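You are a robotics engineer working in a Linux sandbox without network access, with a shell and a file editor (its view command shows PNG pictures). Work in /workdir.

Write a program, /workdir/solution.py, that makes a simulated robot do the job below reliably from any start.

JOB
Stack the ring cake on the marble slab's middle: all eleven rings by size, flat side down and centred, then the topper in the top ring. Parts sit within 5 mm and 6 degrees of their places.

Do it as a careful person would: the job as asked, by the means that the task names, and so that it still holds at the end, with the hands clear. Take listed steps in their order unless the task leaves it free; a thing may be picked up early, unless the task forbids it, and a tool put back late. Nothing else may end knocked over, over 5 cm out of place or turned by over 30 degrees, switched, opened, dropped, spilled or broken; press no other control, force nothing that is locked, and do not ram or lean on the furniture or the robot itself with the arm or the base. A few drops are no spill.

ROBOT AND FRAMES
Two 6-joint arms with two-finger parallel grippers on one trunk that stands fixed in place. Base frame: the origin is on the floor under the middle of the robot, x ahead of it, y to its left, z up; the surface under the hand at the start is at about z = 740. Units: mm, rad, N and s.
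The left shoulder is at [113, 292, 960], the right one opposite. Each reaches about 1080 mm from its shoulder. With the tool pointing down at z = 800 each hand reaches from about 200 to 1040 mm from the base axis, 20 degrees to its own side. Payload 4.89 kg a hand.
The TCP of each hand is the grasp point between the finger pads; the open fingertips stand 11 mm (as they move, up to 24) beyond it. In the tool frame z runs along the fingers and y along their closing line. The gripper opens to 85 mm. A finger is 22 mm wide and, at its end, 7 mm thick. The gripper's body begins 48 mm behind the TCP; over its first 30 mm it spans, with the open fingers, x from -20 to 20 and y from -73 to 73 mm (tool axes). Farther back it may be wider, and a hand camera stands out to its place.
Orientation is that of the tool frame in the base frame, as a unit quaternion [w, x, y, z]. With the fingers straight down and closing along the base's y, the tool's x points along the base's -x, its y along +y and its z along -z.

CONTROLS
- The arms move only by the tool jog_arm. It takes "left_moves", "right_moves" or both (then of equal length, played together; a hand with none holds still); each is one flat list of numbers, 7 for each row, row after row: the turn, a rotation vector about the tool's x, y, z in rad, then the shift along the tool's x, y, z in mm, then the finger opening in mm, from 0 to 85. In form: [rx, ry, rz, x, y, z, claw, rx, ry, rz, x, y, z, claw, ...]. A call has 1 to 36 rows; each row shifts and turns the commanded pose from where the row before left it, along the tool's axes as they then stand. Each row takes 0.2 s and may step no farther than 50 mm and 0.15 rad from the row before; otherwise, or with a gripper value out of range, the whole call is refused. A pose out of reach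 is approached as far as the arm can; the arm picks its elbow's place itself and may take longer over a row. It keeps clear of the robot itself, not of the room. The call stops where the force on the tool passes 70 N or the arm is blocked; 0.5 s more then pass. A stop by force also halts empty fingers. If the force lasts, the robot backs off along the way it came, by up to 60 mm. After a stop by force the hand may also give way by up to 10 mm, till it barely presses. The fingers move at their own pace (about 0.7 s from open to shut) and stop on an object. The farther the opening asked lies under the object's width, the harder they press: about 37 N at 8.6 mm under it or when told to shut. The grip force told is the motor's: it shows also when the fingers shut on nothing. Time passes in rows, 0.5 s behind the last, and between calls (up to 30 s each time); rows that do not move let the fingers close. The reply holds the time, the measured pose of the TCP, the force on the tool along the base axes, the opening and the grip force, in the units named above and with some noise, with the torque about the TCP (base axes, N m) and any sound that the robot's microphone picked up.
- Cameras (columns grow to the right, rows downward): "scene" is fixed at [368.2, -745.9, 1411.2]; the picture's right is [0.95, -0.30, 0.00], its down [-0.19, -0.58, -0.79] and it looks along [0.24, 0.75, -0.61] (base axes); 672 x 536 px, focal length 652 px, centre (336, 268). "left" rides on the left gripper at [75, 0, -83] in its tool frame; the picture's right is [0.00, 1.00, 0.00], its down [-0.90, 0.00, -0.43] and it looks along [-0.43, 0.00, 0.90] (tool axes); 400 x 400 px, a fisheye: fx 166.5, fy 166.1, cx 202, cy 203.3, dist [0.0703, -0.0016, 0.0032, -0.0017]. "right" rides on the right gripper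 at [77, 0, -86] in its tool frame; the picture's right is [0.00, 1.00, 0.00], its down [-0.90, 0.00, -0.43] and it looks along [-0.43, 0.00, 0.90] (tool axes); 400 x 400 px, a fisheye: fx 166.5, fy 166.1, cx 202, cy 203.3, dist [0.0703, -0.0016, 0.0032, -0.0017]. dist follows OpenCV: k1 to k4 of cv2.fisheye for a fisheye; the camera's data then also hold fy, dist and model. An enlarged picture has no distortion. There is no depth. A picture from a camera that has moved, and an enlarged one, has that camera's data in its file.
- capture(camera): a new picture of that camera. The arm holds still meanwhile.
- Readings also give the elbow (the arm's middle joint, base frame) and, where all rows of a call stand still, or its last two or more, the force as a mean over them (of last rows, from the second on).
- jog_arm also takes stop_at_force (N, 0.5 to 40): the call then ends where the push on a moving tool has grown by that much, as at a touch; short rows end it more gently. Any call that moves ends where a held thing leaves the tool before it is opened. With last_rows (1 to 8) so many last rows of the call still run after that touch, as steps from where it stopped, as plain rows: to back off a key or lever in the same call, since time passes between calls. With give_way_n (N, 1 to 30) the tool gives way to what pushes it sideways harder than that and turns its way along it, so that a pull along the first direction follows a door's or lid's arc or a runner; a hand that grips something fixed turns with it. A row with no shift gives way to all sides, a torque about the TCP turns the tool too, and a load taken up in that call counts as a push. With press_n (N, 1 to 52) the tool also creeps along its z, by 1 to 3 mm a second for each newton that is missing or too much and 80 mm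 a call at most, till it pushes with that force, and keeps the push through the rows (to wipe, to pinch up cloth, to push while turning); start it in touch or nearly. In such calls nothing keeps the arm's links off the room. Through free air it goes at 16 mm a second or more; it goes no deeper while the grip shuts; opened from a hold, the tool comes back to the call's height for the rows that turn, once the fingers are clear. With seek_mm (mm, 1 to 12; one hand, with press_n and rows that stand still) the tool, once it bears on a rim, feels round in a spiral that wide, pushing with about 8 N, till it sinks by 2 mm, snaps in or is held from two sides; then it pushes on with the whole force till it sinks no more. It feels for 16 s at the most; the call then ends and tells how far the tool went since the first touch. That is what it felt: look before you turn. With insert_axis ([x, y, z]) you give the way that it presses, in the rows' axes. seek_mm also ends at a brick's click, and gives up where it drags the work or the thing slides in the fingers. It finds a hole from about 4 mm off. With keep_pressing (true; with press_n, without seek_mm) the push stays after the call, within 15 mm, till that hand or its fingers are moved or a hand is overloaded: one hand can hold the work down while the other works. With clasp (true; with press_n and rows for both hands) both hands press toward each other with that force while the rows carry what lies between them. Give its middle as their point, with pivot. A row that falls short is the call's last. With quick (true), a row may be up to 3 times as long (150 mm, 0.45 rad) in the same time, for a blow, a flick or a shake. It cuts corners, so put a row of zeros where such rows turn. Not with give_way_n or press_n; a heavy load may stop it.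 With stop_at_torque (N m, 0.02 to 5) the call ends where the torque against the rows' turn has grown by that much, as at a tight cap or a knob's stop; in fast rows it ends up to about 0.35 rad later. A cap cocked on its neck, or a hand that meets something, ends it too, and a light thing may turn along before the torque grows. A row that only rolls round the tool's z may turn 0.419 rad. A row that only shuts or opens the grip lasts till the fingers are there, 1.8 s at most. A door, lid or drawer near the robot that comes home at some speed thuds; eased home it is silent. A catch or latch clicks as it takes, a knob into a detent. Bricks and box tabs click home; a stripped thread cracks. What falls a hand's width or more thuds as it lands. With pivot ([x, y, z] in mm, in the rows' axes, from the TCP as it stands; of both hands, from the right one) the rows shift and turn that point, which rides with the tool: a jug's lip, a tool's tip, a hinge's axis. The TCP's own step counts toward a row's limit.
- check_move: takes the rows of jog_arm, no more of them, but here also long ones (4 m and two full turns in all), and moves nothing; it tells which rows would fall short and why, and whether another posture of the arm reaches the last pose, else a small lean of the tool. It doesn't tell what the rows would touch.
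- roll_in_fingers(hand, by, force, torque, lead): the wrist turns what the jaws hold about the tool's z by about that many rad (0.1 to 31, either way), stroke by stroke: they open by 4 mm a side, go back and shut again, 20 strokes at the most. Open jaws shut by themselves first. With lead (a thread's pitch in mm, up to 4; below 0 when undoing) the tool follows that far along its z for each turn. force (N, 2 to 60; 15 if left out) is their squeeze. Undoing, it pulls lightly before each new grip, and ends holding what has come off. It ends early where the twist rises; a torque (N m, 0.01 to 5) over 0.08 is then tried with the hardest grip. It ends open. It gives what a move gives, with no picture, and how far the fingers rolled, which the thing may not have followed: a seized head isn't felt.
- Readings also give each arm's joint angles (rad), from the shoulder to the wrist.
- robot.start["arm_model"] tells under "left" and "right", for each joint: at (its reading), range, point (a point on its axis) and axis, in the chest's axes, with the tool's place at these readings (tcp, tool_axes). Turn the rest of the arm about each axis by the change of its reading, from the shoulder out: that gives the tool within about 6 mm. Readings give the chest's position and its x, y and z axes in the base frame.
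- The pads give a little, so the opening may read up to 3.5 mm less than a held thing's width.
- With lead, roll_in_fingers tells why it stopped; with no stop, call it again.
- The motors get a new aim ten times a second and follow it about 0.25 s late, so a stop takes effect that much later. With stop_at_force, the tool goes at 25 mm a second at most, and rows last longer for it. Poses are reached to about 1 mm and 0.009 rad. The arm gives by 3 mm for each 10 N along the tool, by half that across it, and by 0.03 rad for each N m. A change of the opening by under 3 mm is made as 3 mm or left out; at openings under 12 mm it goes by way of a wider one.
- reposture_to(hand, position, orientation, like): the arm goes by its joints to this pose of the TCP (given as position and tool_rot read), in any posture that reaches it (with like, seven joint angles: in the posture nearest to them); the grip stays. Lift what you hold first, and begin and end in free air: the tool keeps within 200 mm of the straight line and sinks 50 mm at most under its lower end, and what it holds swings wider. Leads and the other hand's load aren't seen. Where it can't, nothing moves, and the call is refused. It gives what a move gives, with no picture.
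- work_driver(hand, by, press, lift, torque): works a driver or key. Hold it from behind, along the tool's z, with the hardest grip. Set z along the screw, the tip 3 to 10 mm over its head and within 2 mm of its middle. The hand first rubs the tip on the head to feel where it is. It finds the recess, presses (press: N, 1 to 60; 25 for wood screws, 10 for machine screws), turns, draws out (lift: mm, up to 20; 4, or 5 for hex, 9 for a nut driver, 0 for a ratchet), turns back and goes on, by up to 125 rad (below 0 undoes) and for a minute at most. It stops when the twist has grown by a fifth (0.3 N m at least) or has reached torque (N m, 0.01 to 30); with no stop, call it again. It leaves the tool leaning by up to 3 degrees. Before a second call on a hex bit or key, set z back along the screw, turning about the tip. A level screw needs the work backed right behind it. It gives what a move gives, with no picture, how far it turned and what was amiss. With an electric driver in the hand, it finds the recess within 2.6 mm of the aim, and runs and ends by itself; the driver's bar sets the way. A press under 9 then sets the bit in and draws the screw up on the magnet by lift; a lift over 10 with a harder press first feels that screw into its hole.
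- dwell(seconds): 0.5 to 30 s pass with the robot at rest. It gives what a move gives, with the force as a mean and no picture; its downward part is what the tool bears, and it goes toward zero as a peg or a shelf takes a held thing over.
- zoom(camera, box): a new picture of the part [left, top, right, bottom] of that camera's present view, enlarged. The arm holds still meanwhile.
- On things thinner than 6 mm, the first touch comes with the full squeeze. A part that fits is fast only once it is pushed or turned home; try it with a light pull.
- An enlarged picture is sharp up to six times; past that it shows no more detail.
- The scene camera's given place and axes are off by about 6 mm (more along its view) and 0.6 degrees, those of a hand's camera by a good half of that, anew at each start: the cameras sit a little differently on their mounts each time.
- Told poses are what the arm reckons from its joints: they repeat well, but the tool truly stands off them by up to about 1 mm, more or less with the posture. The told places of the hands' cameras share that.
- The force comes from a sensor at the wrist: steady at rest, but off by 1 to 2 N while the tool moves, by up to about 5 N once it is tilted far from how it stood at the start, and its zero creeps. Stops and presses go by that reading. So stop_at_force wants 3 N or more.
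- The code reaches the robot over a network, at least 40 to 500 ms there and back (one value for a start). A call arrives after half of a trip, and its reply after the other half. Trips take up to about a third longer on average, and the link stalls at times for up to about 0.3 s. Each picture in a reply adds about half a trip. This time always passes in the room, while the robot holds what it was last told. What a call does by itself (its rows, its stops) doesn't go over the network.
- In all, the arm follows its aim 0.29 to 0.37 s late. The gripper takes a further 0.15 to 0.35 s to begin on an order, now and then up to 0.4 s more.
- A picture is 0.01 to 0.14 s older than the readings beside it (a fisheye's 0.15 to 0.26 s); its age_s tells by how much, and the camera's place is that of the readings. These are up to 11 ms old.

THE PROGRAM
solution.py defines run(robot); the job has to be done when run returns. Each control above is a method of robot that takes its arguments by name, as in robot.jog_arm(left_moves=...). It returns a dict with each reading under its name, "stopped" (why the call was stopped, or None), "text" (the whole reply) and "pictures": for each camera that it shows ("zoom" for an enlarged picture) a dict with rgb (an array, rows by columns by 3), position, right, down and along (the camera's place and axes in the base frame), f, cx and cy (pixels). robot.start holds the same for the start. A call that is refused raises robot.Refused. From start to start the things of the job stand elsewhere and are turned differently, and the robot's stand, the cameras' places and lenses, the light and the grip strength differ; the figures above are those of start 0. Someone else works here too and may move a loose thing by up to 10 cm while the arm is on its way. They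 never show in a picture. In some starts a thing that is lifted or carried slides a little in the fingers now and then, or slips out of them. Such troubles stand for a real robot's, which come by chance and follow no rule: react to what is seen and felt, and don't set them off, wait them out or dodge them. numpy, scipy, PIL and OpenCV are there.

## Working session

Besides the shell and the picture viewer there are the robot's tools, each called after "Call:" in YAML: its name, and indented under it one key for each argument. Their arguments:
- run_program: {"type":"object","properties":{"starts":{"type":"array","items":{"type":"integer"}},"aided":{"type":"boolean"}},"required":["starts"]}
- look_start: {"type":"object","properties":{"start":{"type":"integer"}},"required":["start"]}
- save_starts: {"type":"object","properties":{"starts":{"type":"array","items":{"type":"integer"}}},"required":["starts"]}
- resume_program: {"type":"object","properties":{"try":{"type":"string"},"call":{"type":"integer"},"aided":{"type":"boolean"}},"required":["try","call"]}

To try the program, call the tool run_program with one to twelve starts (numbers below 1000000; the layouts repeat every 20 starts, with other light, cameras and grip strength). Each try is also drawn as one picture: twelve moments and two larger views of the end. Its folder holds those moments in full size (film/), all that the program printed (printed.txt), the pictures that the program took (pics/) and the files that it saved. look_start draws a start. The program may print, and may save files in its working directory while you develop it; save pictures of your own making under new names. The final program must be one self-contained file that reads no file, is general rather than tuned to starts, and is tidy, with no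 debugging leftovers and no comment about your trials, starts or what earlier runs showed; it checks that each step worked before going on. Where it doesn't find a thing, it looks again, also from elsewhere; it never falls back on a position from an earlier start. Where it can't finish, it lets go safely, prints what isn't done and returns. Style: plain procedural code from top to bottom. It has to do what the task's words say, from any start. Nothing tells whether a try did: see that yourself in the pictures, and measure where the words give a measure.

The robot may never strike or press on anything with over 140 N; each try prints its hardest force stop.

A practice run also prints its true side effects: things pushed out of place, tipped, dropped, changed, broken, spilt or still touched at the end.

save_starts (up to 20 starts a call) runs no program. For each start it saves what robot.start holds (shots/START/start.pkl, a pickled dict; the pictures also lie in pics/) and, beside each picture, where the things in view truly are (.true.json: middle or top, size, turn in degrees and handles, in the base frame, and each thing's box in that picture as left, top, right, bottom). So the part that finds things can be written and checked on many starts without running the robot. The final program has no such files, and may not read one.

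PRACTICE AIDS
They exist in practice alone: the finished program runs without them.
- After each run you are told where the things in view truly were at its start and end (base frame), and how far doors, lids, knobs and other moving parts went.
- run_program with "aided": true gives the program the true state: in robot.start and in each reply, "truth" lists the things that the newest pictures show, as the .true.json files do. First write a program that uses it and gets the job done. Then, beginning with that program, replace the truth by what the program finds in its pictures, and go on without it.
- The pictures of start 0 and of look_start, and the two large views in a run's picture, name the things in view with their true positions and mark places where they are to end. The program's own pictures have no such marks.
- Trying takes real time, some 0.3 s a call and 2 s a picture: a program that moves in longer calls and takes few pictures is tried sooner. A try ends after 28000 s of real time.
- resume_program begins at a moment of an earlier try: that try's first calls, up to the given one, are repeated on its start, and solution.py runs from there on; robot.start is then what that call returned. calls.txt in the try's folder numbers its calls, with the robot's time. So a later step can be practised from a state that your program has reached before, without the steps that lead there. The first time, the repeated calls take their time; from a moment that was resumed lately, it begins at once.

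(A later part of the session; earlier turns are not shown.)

```bash
cd /workdir && wc -l src/*.py && cat mk.sh mkfinal.py && cat src/a_head.py src/b_move.py
```

```text
   47 src/a_head.py
  111 src/b_move.py
  381 src/c_see.py
  517 src/d_job.py
  103 src/z_dev.py
 1159 total
cd /workdir; cat src/[a-y]_*.py > sv.py; cat src/*_*.py > solution.py; python3 -m py_compile solution.py
import re,glob,py_compile
s=''.join(open(f).read() for f in sorted(glob.glob('/workdir/src/[a-y]_*.py')))
s=re.sub(r'(?m)^ *(log|CARRYING)\(.*\n','',s)
s=s.replace(' + INJECT(size)','').replace('    st = move(','    move(')
s=re.sub(r", tag='\w+'",'',s)
open('/workdir/solution.py','w').write(s); py_compile.compile('/workdir/solution.py',doraise=True)
"""Stack the ring cake on the middle of the marble slab, then set the topper in the top ring."""
import cv2
import numpy as np
from scipy.optimize import least_squares
from scipy.spatial.transform import Rotation

# Sizes and heights in mm. A ring is named by its outer diameter.
RINGS = (150, 140, 130, 120, 110, 100, 90, 80, 70, 60, 50)
TOPPER = 36
PARTS = (*RINGS, TOPPER)
WALL = 16.0
RING_HEIGHT = 16.0
TOPPER_HEIGHT = 43.0
PEG = 12.0
TOPPER_PROFILE = np.array([[0, 12, 17, 31, 43], [8.9, 18, 18, 15, 1.5]])  # heights and radii
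SHEET_FLOOR = 744.0
SLAB_TOP = 758.0
SLAB_RADIUS = 90.0

# An outline is (heights, radii, side): side is 1 for an outer face and -1 for a hole.
SLAB_OUTLINE = (np.array([-16.0, -1.0]), np.array([SLAB_RADIUS, SLAB_RADIUS]), 1)

SIDE = {"left": 1.0, "right": -1.0}
SHOULDER = (113.0, 292.0)
UP = np.array([0.0, 0.0, 1.0])
LEVEL = np.eye(3)
CIRCLE = np.array([[np.cos(angle), np.sin(angle), 0] for angle in np.arange(32) * np.pi / 16])
FINGER_HALF_WIDTH = 11.0
FINGER_THICKNESS = 7.0
CAMERA_IN_TOOL = np.array([76.0, 0.0, -85.0])
HAND_CORNERS = np.array([[102, 0, -80], [70, 0, -80], [-58, 0, -80], [0, 73, -48], [0, -73, -48],
                         [0, 50, 11], [0, -50, 11], [0, 0, 24]])
PIXEL_BELOW_CAMERA = (202, 129)
LIFT = 35.0
FIRST_PINCH = 12.4

random = np.random.default_rng(0)
readings = {}   # the newest value of each reading
aims = {}       # per hand: the commanded position, axes and opening
mounts = {}     # per hand: shift and turn of its camera against the told mount
slabs = {}      # per hand: the middle of the slab's top as that arm reckons it
surveys = {}    # per hand: its newest wide view of the table
loaded = {}     # per hand that carries a part: the grip, and its pose just after the lift
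stacked = {}    # per part on the stack, from the bottom up: how far it sits off its place
last_seen = {}  # per part: where its foot was seen last
attempts = {}   # per part: the places and directions in which it was gripped


# ---------------------------------------------------------------- moving

def unit(vectors):
    return vectors / np.linalg.norm(vectors, axis=-1, keepdims=True)


def turn(vector):
    return Rotation.from_rotvec(vector).as_matrix()


def pointing_down(yaw=0.0):
    return turn(yaw * UP) @ np.diag([-1.0, 1.0, -1.0])


def measured_pose(hand):
    w, x, y, z = readings[hand + "_tool_rot"]
    position = np.array(readings[hand + "_position"], float)
    return position, Rotation.from_quat([x, y, z, w]).as_matrix()


def tip_reach(opening):
    """How far the fingertips stand beyond the TCP at this opening."""
    return float(np.interp(opening, [0, 16, 30, 40, 50, 60, 70, 85],
                           [24.2, 24.1, 23.3, 22.2, 20.7, 18.6, 16.0, 10.6]))


def overreach(hand, position, axes):
    """About how far a pose lies beyond the arm's reach; below 0 where it is within."""
    wrist = position - 242 * axes[:, 2] - (60, SIDE[hand] * 420, 960)
    link = unit(np.cross(axes[:, 2], np.cross(UP, wrist)))
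    return np.linalg.norm(wrist - 100 * link) - 825


def leg(position=None, axes=None, opening=None, step=40.0):
    """One straight piece of a move; what is left out stays as it is."""
    return position, axes, opening, step


def pause(rows):
    return [leg()] * rows


def move(robot, hand, legs, **options):
    """Run the legs in as few calls as possible. Returns why the arm stopped, or None."""
    position, axes, opening = aims[hand]
    rows = []
    for goal, goal_axes, goal_opening, step in legs:
        goal = position if goal is None else np.array(goal, float)
        goal_axes = axes if goal_axes is None else goal_axes
        opening = opening if goal_opening is None else goal_opening
        spin = Rotation.from_matrix(axes.T @ goal_axes).as_rotvec()
        count = int(np.ceil(max(1, np.linalg.norm(goal - position) / step - 1e-6,
                                np.linalg.norm(spin) / 0.14)))
        for _ in range(count):
            shift = axes.T @ (goal - position) / count
            rows.append([float(v) for v in (*(spin / count), *shift, opening)])
            axes = axes @ turn(spin / count)
        position, axes = goal, goal_axes
    for first in range(0, len(rows), 36):
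        batch = rows[first:first + 36]
        readings.update(robot.jog_arm(**{hand + "_moves": sum(batch, [])}, **options))
        if readings["stopped"]:
            aims[hand] = (*measured_pose(hand), batch[-1][6])
            return readings["stopped"]
    aims[hand] = (position, axes, opening)
    if np.linalg.norm(measured_pose(hand)[0] - position) > 5:
        aims[hand] = (*measured_pose(hand), opening)
        return "the pose was not reached"
    return None


def hover(robot, hand, legs):
    """Run the legs, let the arm come to rest, and count further moves from its measured position."""
    stopped = move(robot, hand, legs + pause(3))
    aims[hand] = (measured_pose(hand)[0], *aims[hand][1:])
    return stopped


def stack_top():
    return SLAB_TOP + RING_HEIGHT * len(stacked) + (15 if TOPPER in stacked else 0)


def way_to(hand, goal, axes, opening=None):
    """Legs that take a hand to the goal over the top of the stack."""
    start = aims[hand][0]
    height = max(stack_top() + 70, min(start[2], goal[2]))
    return [leg([*start[:2], max(start[2], height)]),
            leg([*goal[:2], max(goal[2], height)], axes, opening),
            leg(goal)]


def park(robot, hand):
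    """Take a hand aside, well clear of the stack and of the other arm."""
    middle = next(iter(slabs.values()), np.zeros(3))
    goal = np.array([450, middle[1] + SIDE[hand] * 400, max(1000, stack_top() + 70)])
    if np.linalg.norm(aims[hand][0] - goal) > 50:
        move(robot, hand, way_to(hand, goal, pointing_down()))


def off_stack(hand, points):
    """About how far points lie outside the stack."""
    radius = 80 - np.maximum(points[..., 2] - SLAB_TOP, 0) * 5 / 16
    sideways = np.linalg.norm(points[..., :2] - slabs[hand][:2], axis=-1) - radius
    return np.maximum(sideways, points[..., 2] - stack_top())


def stack_clearance(hand, position, axes):
    """How far the fingers, the knuckles and the camera of a hand stay from the stack."""
    return off_stack(hand, position + HAND_CORNERS @ axes.T).min()
```

```bash
cd /workdir && cat src/c_see.py
```

```text
# ---------------------------------------------------------------- seeing

def view_of(picture, hand):
    """A picture with the colour measures that tell cake and chocolate from the rest."""
    view = dict(picture, hand=hand)
    rgb = cv2.GaussianBlur(np.asarray(picture["rgb"], np.float32), (0, 0), 0.7)
    red, green, blue = cv2.split(rgb)
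    total = red + green + blue + 30
    view["warm"] = (red - blue) / total
    view["pale"] = -view["warm"]
    view["amber"] = (red - blue) / 255
    view["cocoa"] = 2 * (red - 2 * green + blue) / total
    view["light"] = np.log(total)
    view["icing"] = cv2.morphologyEx(view["pale"], cv2.MORPH_TOPHAT, np.ones((7, 7)))
    return view


def snap(robot, hand, half=None):
    """A view from the hand's camera: the whole fisheye, or enlarged around the point below."""
    if half is None:
        return view_of(robot.capture(camera=hand)["pictures"][hand], hand)
    u, v = PIXEL_BELOW_CAMERA
    reply = robot.zoom(camera=hand, box=[u - half, v - half, u + half, v + half])
    return view_of(reply["pictures"]["zoom"], hand)


def easy_yaw(hand, spot):
    """A turn of the hand that keeps the TCP within reach while its camera is over a far spot."""
    ahead, aside = spot[0] - SHOULDER[0], spot[1] - SIDE[hand] * SHOULDER[1]
    return 0.0 if np.hypot(ahead + CAMERA_IN_TOOL[0], aside) < 720 else -1.5 * np.sign(aside)


def look_at(robot, hand, spot, distance, half=None, yaw=None, aside=0.0, back=0.0):
    """View a spot from this far above, leaning to the hand's own side or back to the robot."""
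    yaw = easy_yaw(hand, spot) if yaw is None else yaw
    tip = turn([-SIDE[hand] * aside, -back, 0])
    axes = tip @ pointing_down(yaw)
    goal = spot + distance * tip @ UP - axes @ CAMERA_IN_TOOL
    while stacked and stack_clearance(hand, goal, axes) < 40:
        goal = goal + 10 * tip @ UP
    park(robot, "left" if hand == "right" else "right")
    hover(robot, hand, way_to(hand, goal, axes, None if hand in loaded else 85))
    return snap(robot, hand, half)


def look_aslant(robot, hand, spot, distance):
    """Two slanting views. The arm leans away from the stack, or, far out, away from the walls."""
    side = 1 if abs(spot[1] - slabs[hand][1]) < 170 else -1
    return [look_at(robot, hand, spot, distance, 80, 0.0, side * aside, back)
            for aside, back in ((0.48, 0.15), (-0.15, 0.5))]


def camera_pose(view, mount=None):
    mount = mounts[view["hand"]] if mount is None else mount
    axes = np.stack([view["right"], view["down"], view["along"]], 1)
    return np.asarray(view["position"], float) + axes @ mount[:3], axes @ turn(mount[3:])


def sample(view, measure, points):
    """A colour measure at points given in the camera's frame; NaN outside the picture."""
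    x, y, z = np.moveaxis(points, -1, 0)
    if view.get("dist") is not None:
        radius = np.hypot(x, y) + 1e-9
        angle = np.arctan2(radius, z)
        bent = angle * np.polyval([*view["dist"][::-1], 1], angle ** 2)
        scale = np.where(angle < 1.3, bent / radius, 1e3)
    else:
        scale = 1 / np.maximum(z, 1e-3)
    u = view["cx"] - 0.5 + view["f"] * scale * x
    v = view["cy"] - 0.5 + (view.get("fy") or view["f"]) * scale * y
    return cv2.remap(view[measure], u.astype(np.float32), v.astype(np.float32),
                     cv2.INTER_LINEAR, borderValue=float("nan"))


def circles(view, measure, height, rims, least_step):
    """The best places, as (score, x, y), for concentric rims (radius, side) at this height.

    The score is the share of the rims across which the measure falls toward their side.
    """
    cell = 1.5
    eye, axes = camera_pose(view)
    steps = np.arange(-200, 201) * cell
    x, y = np.meshgrid(eye[0] + steps, eye[1] + steps)
    plan = sample(view, measure, (np.dstack([x, y, np.full_like(x, height)]) - eye) @ axes)
    plan = cv2.GaussianBlur(plan, (0, 0), 1.0)
    slope = np.nan_to_num(np.gradient(plan)[::-1])
    slope /= np.maximum(cv2.dilate(np.hypot(*slope), np.ones((7, 7))), least_step / 5)
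    span = int(max(radius for radius, _ in rims) / cell) + 4
    offset = np.array(np.meshgrid(*[np.arange(-span, span + 1) * cell] * 2))
    distance = np.hypot(*offset) + 1e-6
    kernel = np.zeros_like(offset)
    for radius, side in rims:
        band = np.exp(-0.5 * ((distance - radius) / 1.2) ** 2)
        kernel -= side * band / band.sum() * offset / distance / len(rims)
    score = sum(cv2.filter2D(s.astype(np.float32), -1, k.astype(np.float32),
                             borderType=cv2.BORDER_CONSTANT) for s, k in zip(slope, kernel))
    found = []
    for _ in range(4):
        best = np.unravel_index(score.argmax(), score.shape)
        found.append((float(score[best]), x[best], y[best]))
        score[np.hypot(x - x[best], y - y[best]) < 20] = -1
    return found


def height_of(size):
    return TOPPER_HEIGHT if size == TOPPER else RING_HEIGHT


def outlines(size):
    """The outlines of a part, with heights counted from its foot."""
    if size == TOPPER:
        return [(np.array([13.0, 18.0, 24.0]), np.array([17.0, 18.0, 16.5]), 1)]
    heights, inset = np.array([0.0, 6.0, 12.0, 16.0]), np.array([0.0, 0.4, 1.5, 3.5])
    return [(heights, size / 2 - inset, 1), (heights, size / 2 - WALL + inset, -1)]


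def candidates(view, size, heights):
    """The best (score, foot) of this part in a view, if it lies at one of these heights."""
    if size == TOPPER:
        measure, middle, rims = "cocoa", 18, [(TOPPER / 2, 1)]
    else:
        measure, middle, rims = "warm", 8, [(size / 2, 1), (size / 2 - WALL, -1)]
    found = [(score, np.array([x, y, height])) for height in heights
             for score, x, y in circles(view, measure, height + middle, rims, 0.1) if score > 0.15]
    return best_apart(found)[:4]


def best_apart(items):
    """Items (score, place, ...) by falling score, without those close to a better one."""
    kept = []
    for item in sorted(items, key=lambda item: -item[0]):
        if all(np.linalg.norm((item[1] - other[1])[:2]) > 15 for other in kept):
            kept.append(item)
    return kept


def ring_scores(views, size, middles, frames):
    """For each pose of a ring, how clearly a band of cake runs along its wall in the views."""
    spokes = CIRCLE @ frames.transpose(0, 2, 1)
    wall = middles[:, None] + (size - WALL) / 2 * spokes
    scores = np.minimum(off_stack(views[0]["hand"], wall).min(1) + 5, 0) / 20
    for view in views:
        eye, axes = camera_pose(view)
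        points = (wall - eye) @ axes
        across = unit(np.cross(np.roll(spokes, 8, 1) @ axes, points))
        a, b, c, d = (sample(view, "amber", points + k * across) for k in (-11, -5, 5, 11))
        steps = np.nan_to_num(np.clip(np.array([b - a, c - d]) / 0.12, -0.5, 1))
        scores += steps.mean((0, 2)) / len(views)
    return scores


def topper_scores(views, middles, frames):
    """For each pose of the topper, how clearly the chocolate ends at its outermost points."""
    heights, radii = TOPPER_PROFILE
    scores = 0
    for view in views:
        eye, axes = camera_pose(view)
        centres, spines = (middles - eye)[:, None] @ axes, frames[:, None, :, 2] @ axes
        outward = unit(np.cross(CIRCLE, centres))
        along = np.sum(outward * spines, 2, keepdims=True)
        farthest = np.argmax(along * heights + np.sqrt(1 - along ** 2) * radii, 2, keepdims=True)
        points = (centres + (heights[farthest] - TOPPER_HEIGHT / 2) * spines
                  + radii[farthest] * unit(outward - along * spines))
        for k in (1.5, 4):
            step = sample(view, "cocoa", points - k * outward) - sample(view, "cocoa", points + k * outward)
            scores += np.nan_to_num(np.clip(step / 0.1, -0.5, 1)).mean(1) / 2 / len(views)
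    return scores


def best_tilted(views, size, poses):
    """Improve rough poses of a part (middle, tilt) by trial. Returns the best (score, foot, frame)."""
    for spread in (1.0, 0.7, 0.5, 0.3, 0.0):
        middles, frames = poses[:, :3], turn(poses[:, 3:] @ np.eye(2, 3))
        if size == TOPPER:
            scores = topper_scores(views, middles, frames)
        else:
            scores = ring_scores(views, size, middles, frames)
        feet = middles - height_of(size) / 2 * frames[:, :, 2]
        best = np.argsort(-scores)[:200]
        poses = np.repeat(poses[best], 20, 0)
        poses += spread * random.normal(0, [3, 3, 3, 0.1, 0.1], poses.shape)
    return best_apart([(scores[k], feet[k], frames[k]) for k in best])[:2]


def poses_against_stack(hand, size):
    """Rough poses of a ring that stands on the table or the slab and leans on the stack."""
    bearing, distance, floor, tilt = random.uniform(
        [0, 50, SHEET_FLOOR - 4, 0.1], [2 * np.pi, SLAB_RADIUS + size / 2, SLAB_TOP + 2, 1.2], (30000, 4)).T
    x, y, _ = slabs[hand]
    return np.stack([x + distance * np.cos(bearing), y + distance * np.sin(bearing),
                     floor + size / 2 * np.sin(tilt) + RING_HEIGHT / 2 * np.cos(tilt),
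                     -tilt * np.sin(bearing), tilt * np.cos(bearing)], 1)


def poses_around(size, foot):
    """Rough poses of a part that was seen near this foot."""
    middle = foot + (20 if size == TOPPER else 12) * UP
    spread = np.array([8, 8, 8, 2.7, 2.7] if size == TOPPER else [20, 20, 22, 0.9, 0.9])
    return random.uniform(-spread, spread, (20000, 5)) + [*middle, 0, 0]


def trace(view, measure, origin, frame, outline, reach, least_step, mount=None, shoulders=False):
    """Rays, in the camera's frame, to the strongest edge near an outline on each of 120 spokes.

    With shoulders, only those spokes are used on which the ray slants away from the face, so
    that neither the icing nor a ring below makes the edge. Their number is returned too.
    """
    eye, axes = camera_pose(view, mount)
    local_eye = np.linalg.solve(frame, eye - origin)
    angles = np.arange(120) * 2 * np.pi / 120
    spokes = np.stack([np.cos(angles), np.sin(angles), 0 * angles], 1)
    heights, radii, side = outline
    gain = local_eye[2] / (local_eye[2] - heights)
    centres = local_eye[:2] * (1 - gain[:, None])
    along = spokes[:, :2] @ centres.T
    cuts = along + np.sqrt(np.maximum(along ** 2 - (centres ** 2).sum(1) + (radii * gain) ** 2, 0))
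    expected = side * np.max(side * cuts, 1)
    slant = side * (expected - spokes @ local_eye) / local_eye[2]
    used = slant > (-np.inf if not shoulders else 0.3 if side > 0 else 0.07)

    def rays_at(offsets):
        points = spokes[:, None] * (expected[:, None] + side * offsets)[..., None]
        return (points @ frame.T + origin - eye) @ axes

    pitch, width = 0.25, 6
    offsets = np.arange(-reach - 1.5, reach + 1.6, pitch)
    sums = np.pad(np.cumsum(sample(view, measure, rays_at(offsets)), 1), ((0, 0), (1, 0)))
    drop = (2 * sums[:, width:-width] - sums[:, :-2 * width] - sums[:, 2 * width:]) / width
    in_view = np.isfinite(drop).all(1)
    drop = np.nan_to_num(drop)
    best = drop.argmax(1)
    inside = (best > 0) & (best < drop.shape[1] - 1)
    best = np.clip(best, 1, drop.shape[1] - 2)
    before, peak, after = (drop[np.arange(120), best + k] for k in (-1, 0, 1))
    fine = np.clip(0.5 * (before - after) / np.minimum(before - 2 * peak + after, -1e-9), -1, 1)
    rays = rays_at((offsets[0] + (best + fine + width - 0.5) * pitch)[:, None])[:, 0]
    return rays[used & in_view & inside & (peak > least_step)], used.sum()


def misses(view, rays, origin, frame, outline, mount=None):
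    """By how many mm each ray passes clear of an outline."""
    eye, axes = camera_pose(view, mount)
    to_local = np.linalg.inv(frame)
    eye, rays = to_local @ (eye - origin), rays @ (to_local @ axes).T
    heights, radii, side = outline
    run_out = (heights - eye[2]) / rays[:, 2:]
    distance = np.hypot(eye[0] + run_out * rays[:, :1], eye[1] + run_out * rays[:, 1:2])
    return np.min(side * (distance - radii), 1)


def fit(views, measure, shape, guess, slack, reaches, least_step, shoulders=False):
    """Fit shape(values) -> (origin, frame, outlines, mount) to the edges in the views.

    Each value may stray from its guess by about its slack. Returns the values and the share of
    the outlines that the edges bear out.
    """
    guess, slack = np.array(guess, float), np.array(slack, float)
    values = guess

    def errors(trial):
        origin, frame, lines, mount = shape(trial)
        return np.concatenate([misses(view, rays, origin, frame, lines[k], mount)
                               for view, k, rays, _ in edges])

    def softened(trial, scale):
        miss = errors(trial)
        miss = np.sign(miss) * scale * np.sqrt(np.log1p((miss / scale) ** 2))
        return np.concatenate([miss, (trial - guess) / slack])

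    for reach in reaches:
        origin, frame, lines, mount = shape(values)
        edges = [(view, k, *trace(view, measure, origin, frame, line, reach, least_step, mount,
                                  shoulders))
                 for view in views for k, line in enumerate(lines)]
        values = least_squares(softened, values, args=(max(0.6, reach / 6),), x_scale=slack,
                               max_nfev=40).x
    return values, np.sum(np.abs(errors(values)) < 1.5) / max(sum(edge[3] for edge in edges), 1)


def fit_slab(view, guess, reaches=(8, 3, 2.5)):
    def shape(values):
        return np.array([*values, guess[2]]), LEVEL, [SLAB_OUTLINE], None
    values, share = fit([view], "pale", shape, guess[:2], [30, 30], reaches, 0.015)
    return np.array([*values, guess[2]]), share


def fit_part(views, size, foot, frame=LEVEL, reaches=(9, 6, 3, 2), rise=0.01, lean=1e-4, wider=5):
    """A part's foot and frame, how much wider it looks, and the share of it seen.

    Its height, tilt and width may stray from the guess by about rise, lean and wider.
    """
    def shape(values):
        lines = [(heights, radii + values[5] / 2 + side * values[6], side)
                 for heights, radii, side in outlines(size)]
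        return foot + values[:3], turn([*values[3:5], 0]) @ frame, lines, None
    values, share = fit(views, "cocoa" if size == TOPPER else "warm", shape, np.zeros(7),
                        [30, 30, rise, lean, lean, wider, 2], reaches, 0.03)
    return *shape(values)[:2], values[5], share


def oval(along, across):
    """The stretch of a ring that is slightly out of round."""
    return np.array([[1 + along, across, 0], [across, 1 - along, 0], [0, 0, 1]])


def fit_pose(views, size, foot, frame):
    """A ring's foot and frame from its shoulders, how much wider it looks, and the share seen."""
    def shape(values):
        lines = [(heights, radii + values[5] / 2, side) for heights, radii, side in outlines(size)]
        return foot + values[:3], turn([*values[3:5], 0]) @ frame @ oval(*values[6:]), lines, None
    values, share = fit(views, "amber", shape, np.zeros(8), [30, 30, 20, 0.2, 0.2, 5, 0.003, 0.003],
                        (8, 5, 3, 2), 0.04, shoulders=True)
    return foot + values[:3], turn([*values[3:5], 0]) @ frame, values[5], share


def fit_hole(view, size, guess):
    """The foot of the stack's top ring from its hole, how much wider that looks, and the share seen."""
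    heights, radii, side = outlines(size)[1]

    def shape(values):
        lines = [(heights, radii + values[2], side)]
        return np.array([*values[:2], guess[2]]), oval(*values[3:]), lines, None
    values, share = fit([view], "amber", shape, [*guess[:2], 1, 0, 0], [30, 30, 2, 0.003, 0.003],
                        (min(14, radii[0] - 2), 6, 3, 2), 0.05)
    return np.array([*values[:2], guess[2]]), 2 * (values[2] - 1), share


def fit_icing(views, size, foot):
    """How far a ring's wavy line of icing lies off this foot, and how clearly it shows there."""
    steps = np.arange(-24.0, 25)
    shifts = np.stack([grid.ravel() for grid in np.meshgrid(steps, steps, 0)], 1)
    waves, phases = round(0.15 * size + 0.75), np.arange(12)[:, None] * np.pi / 6
    scores = 0
    for view in views:
        eye, axes = camera_pose(view)
        angles = np.arctan2(eye[1] - foot[1], eye[0] - foot[0]) + np.linspace(-1.1, 1.1, 80)
        heights = 8.3 + 5.4 * np.sin(waves * angles + phases)
        radii = np.interp(heights, *outlines(size)[0][:2]) + 0.5
        line = foot + np.stack([radii * np.cos(angles), radii * np.sin(angles), heights], 2)
        points = ((line - eye) @ axes + (shifts @ axes)[:, None, None]).reshape(-1, len(angles), 3)
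        scores += np.nan_to_num(sample(view, "icing", points)).mean(1).reshape(len(shifts), -1)
    contrast = (scores.max(1) - scores.mean(1)) / len(views)
    return shifts[contrast.argmax()], contrast.max()


def lobe_angle(view, size, foot, frame):
    """A ring's wall has eight faint lobes. Returns the angle of one in the ring's frame."""
    eye, axes = camera_pose(view)
    local_eye, wave = frame.T @ (eye - foot), 0
    for outline in outlines(size):
        rays, _ = trace(view, "amber", foot, frame, outline, 3, 0.03)
        bulge = outline[2] * misses(view, rays, foot, frame, outline)
        rays = rays @ axes.T @ frame
        x, y, _ = (local_eye - rays * local_eye[2] / rays[:, 2:]).T
        phases = np.outer(np.arctan2(y, x), [0, 1, 2, 3, 4, 8])
        terms = np.hstack([np.cos(phases), np.sin(phases)])
        weights = np.ones(len(rays))
        for _ in range(4):
            parts = np.linalg.lstsq(terms * weights[:, None], bulge * weights, rcond=1e-3)[0]
            weights = 1 / np.hypot(1, (bulge - terms @ parts) / 0.25)
        wave += parts[5] + 1j * parts[11]
    return np.angle(wave) / 8


def fit_droop(view, size, held):
    """The angle by which the far side of a pinched ring hangs down."""
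    position, axes = measured_pose(view["hand"])
    half_height = RING_HEIGHT / 2 * UP

    def shape(values):
        droop, roll, slide, squash, blur = values
        frame = turn([droop, roll, 0]) @ np.diag([1, squash, -1])
        foot = [slide, 0, held[2]] - half_height + frame @ ([0, held[1], 0] - half_height)
        lines = [(h, radii + side * blur, side) for h, radii, side in outlines(size)]
        return position + axes @ foot, axes @ frame, lines, None
    fits = [fit([view], "warm", shape, [np.sign(held[1]) * droop, 0, 0, 0.8, 0],
                [0.2, 0.05, 1.5, 0.1, 0.5], (12, 8, 4, 2.5), 0.03) for droop in (0.0, 0.25)]
    values, _ = max(fits, key=lambda result: result[1])
    log('  droop', [('%.2f %.2f %.1f %.2f %.1f' % tuple(v), '%.2f' % sh) for v, sh in fits])
    return values[0] * np.sign(held[1])
```

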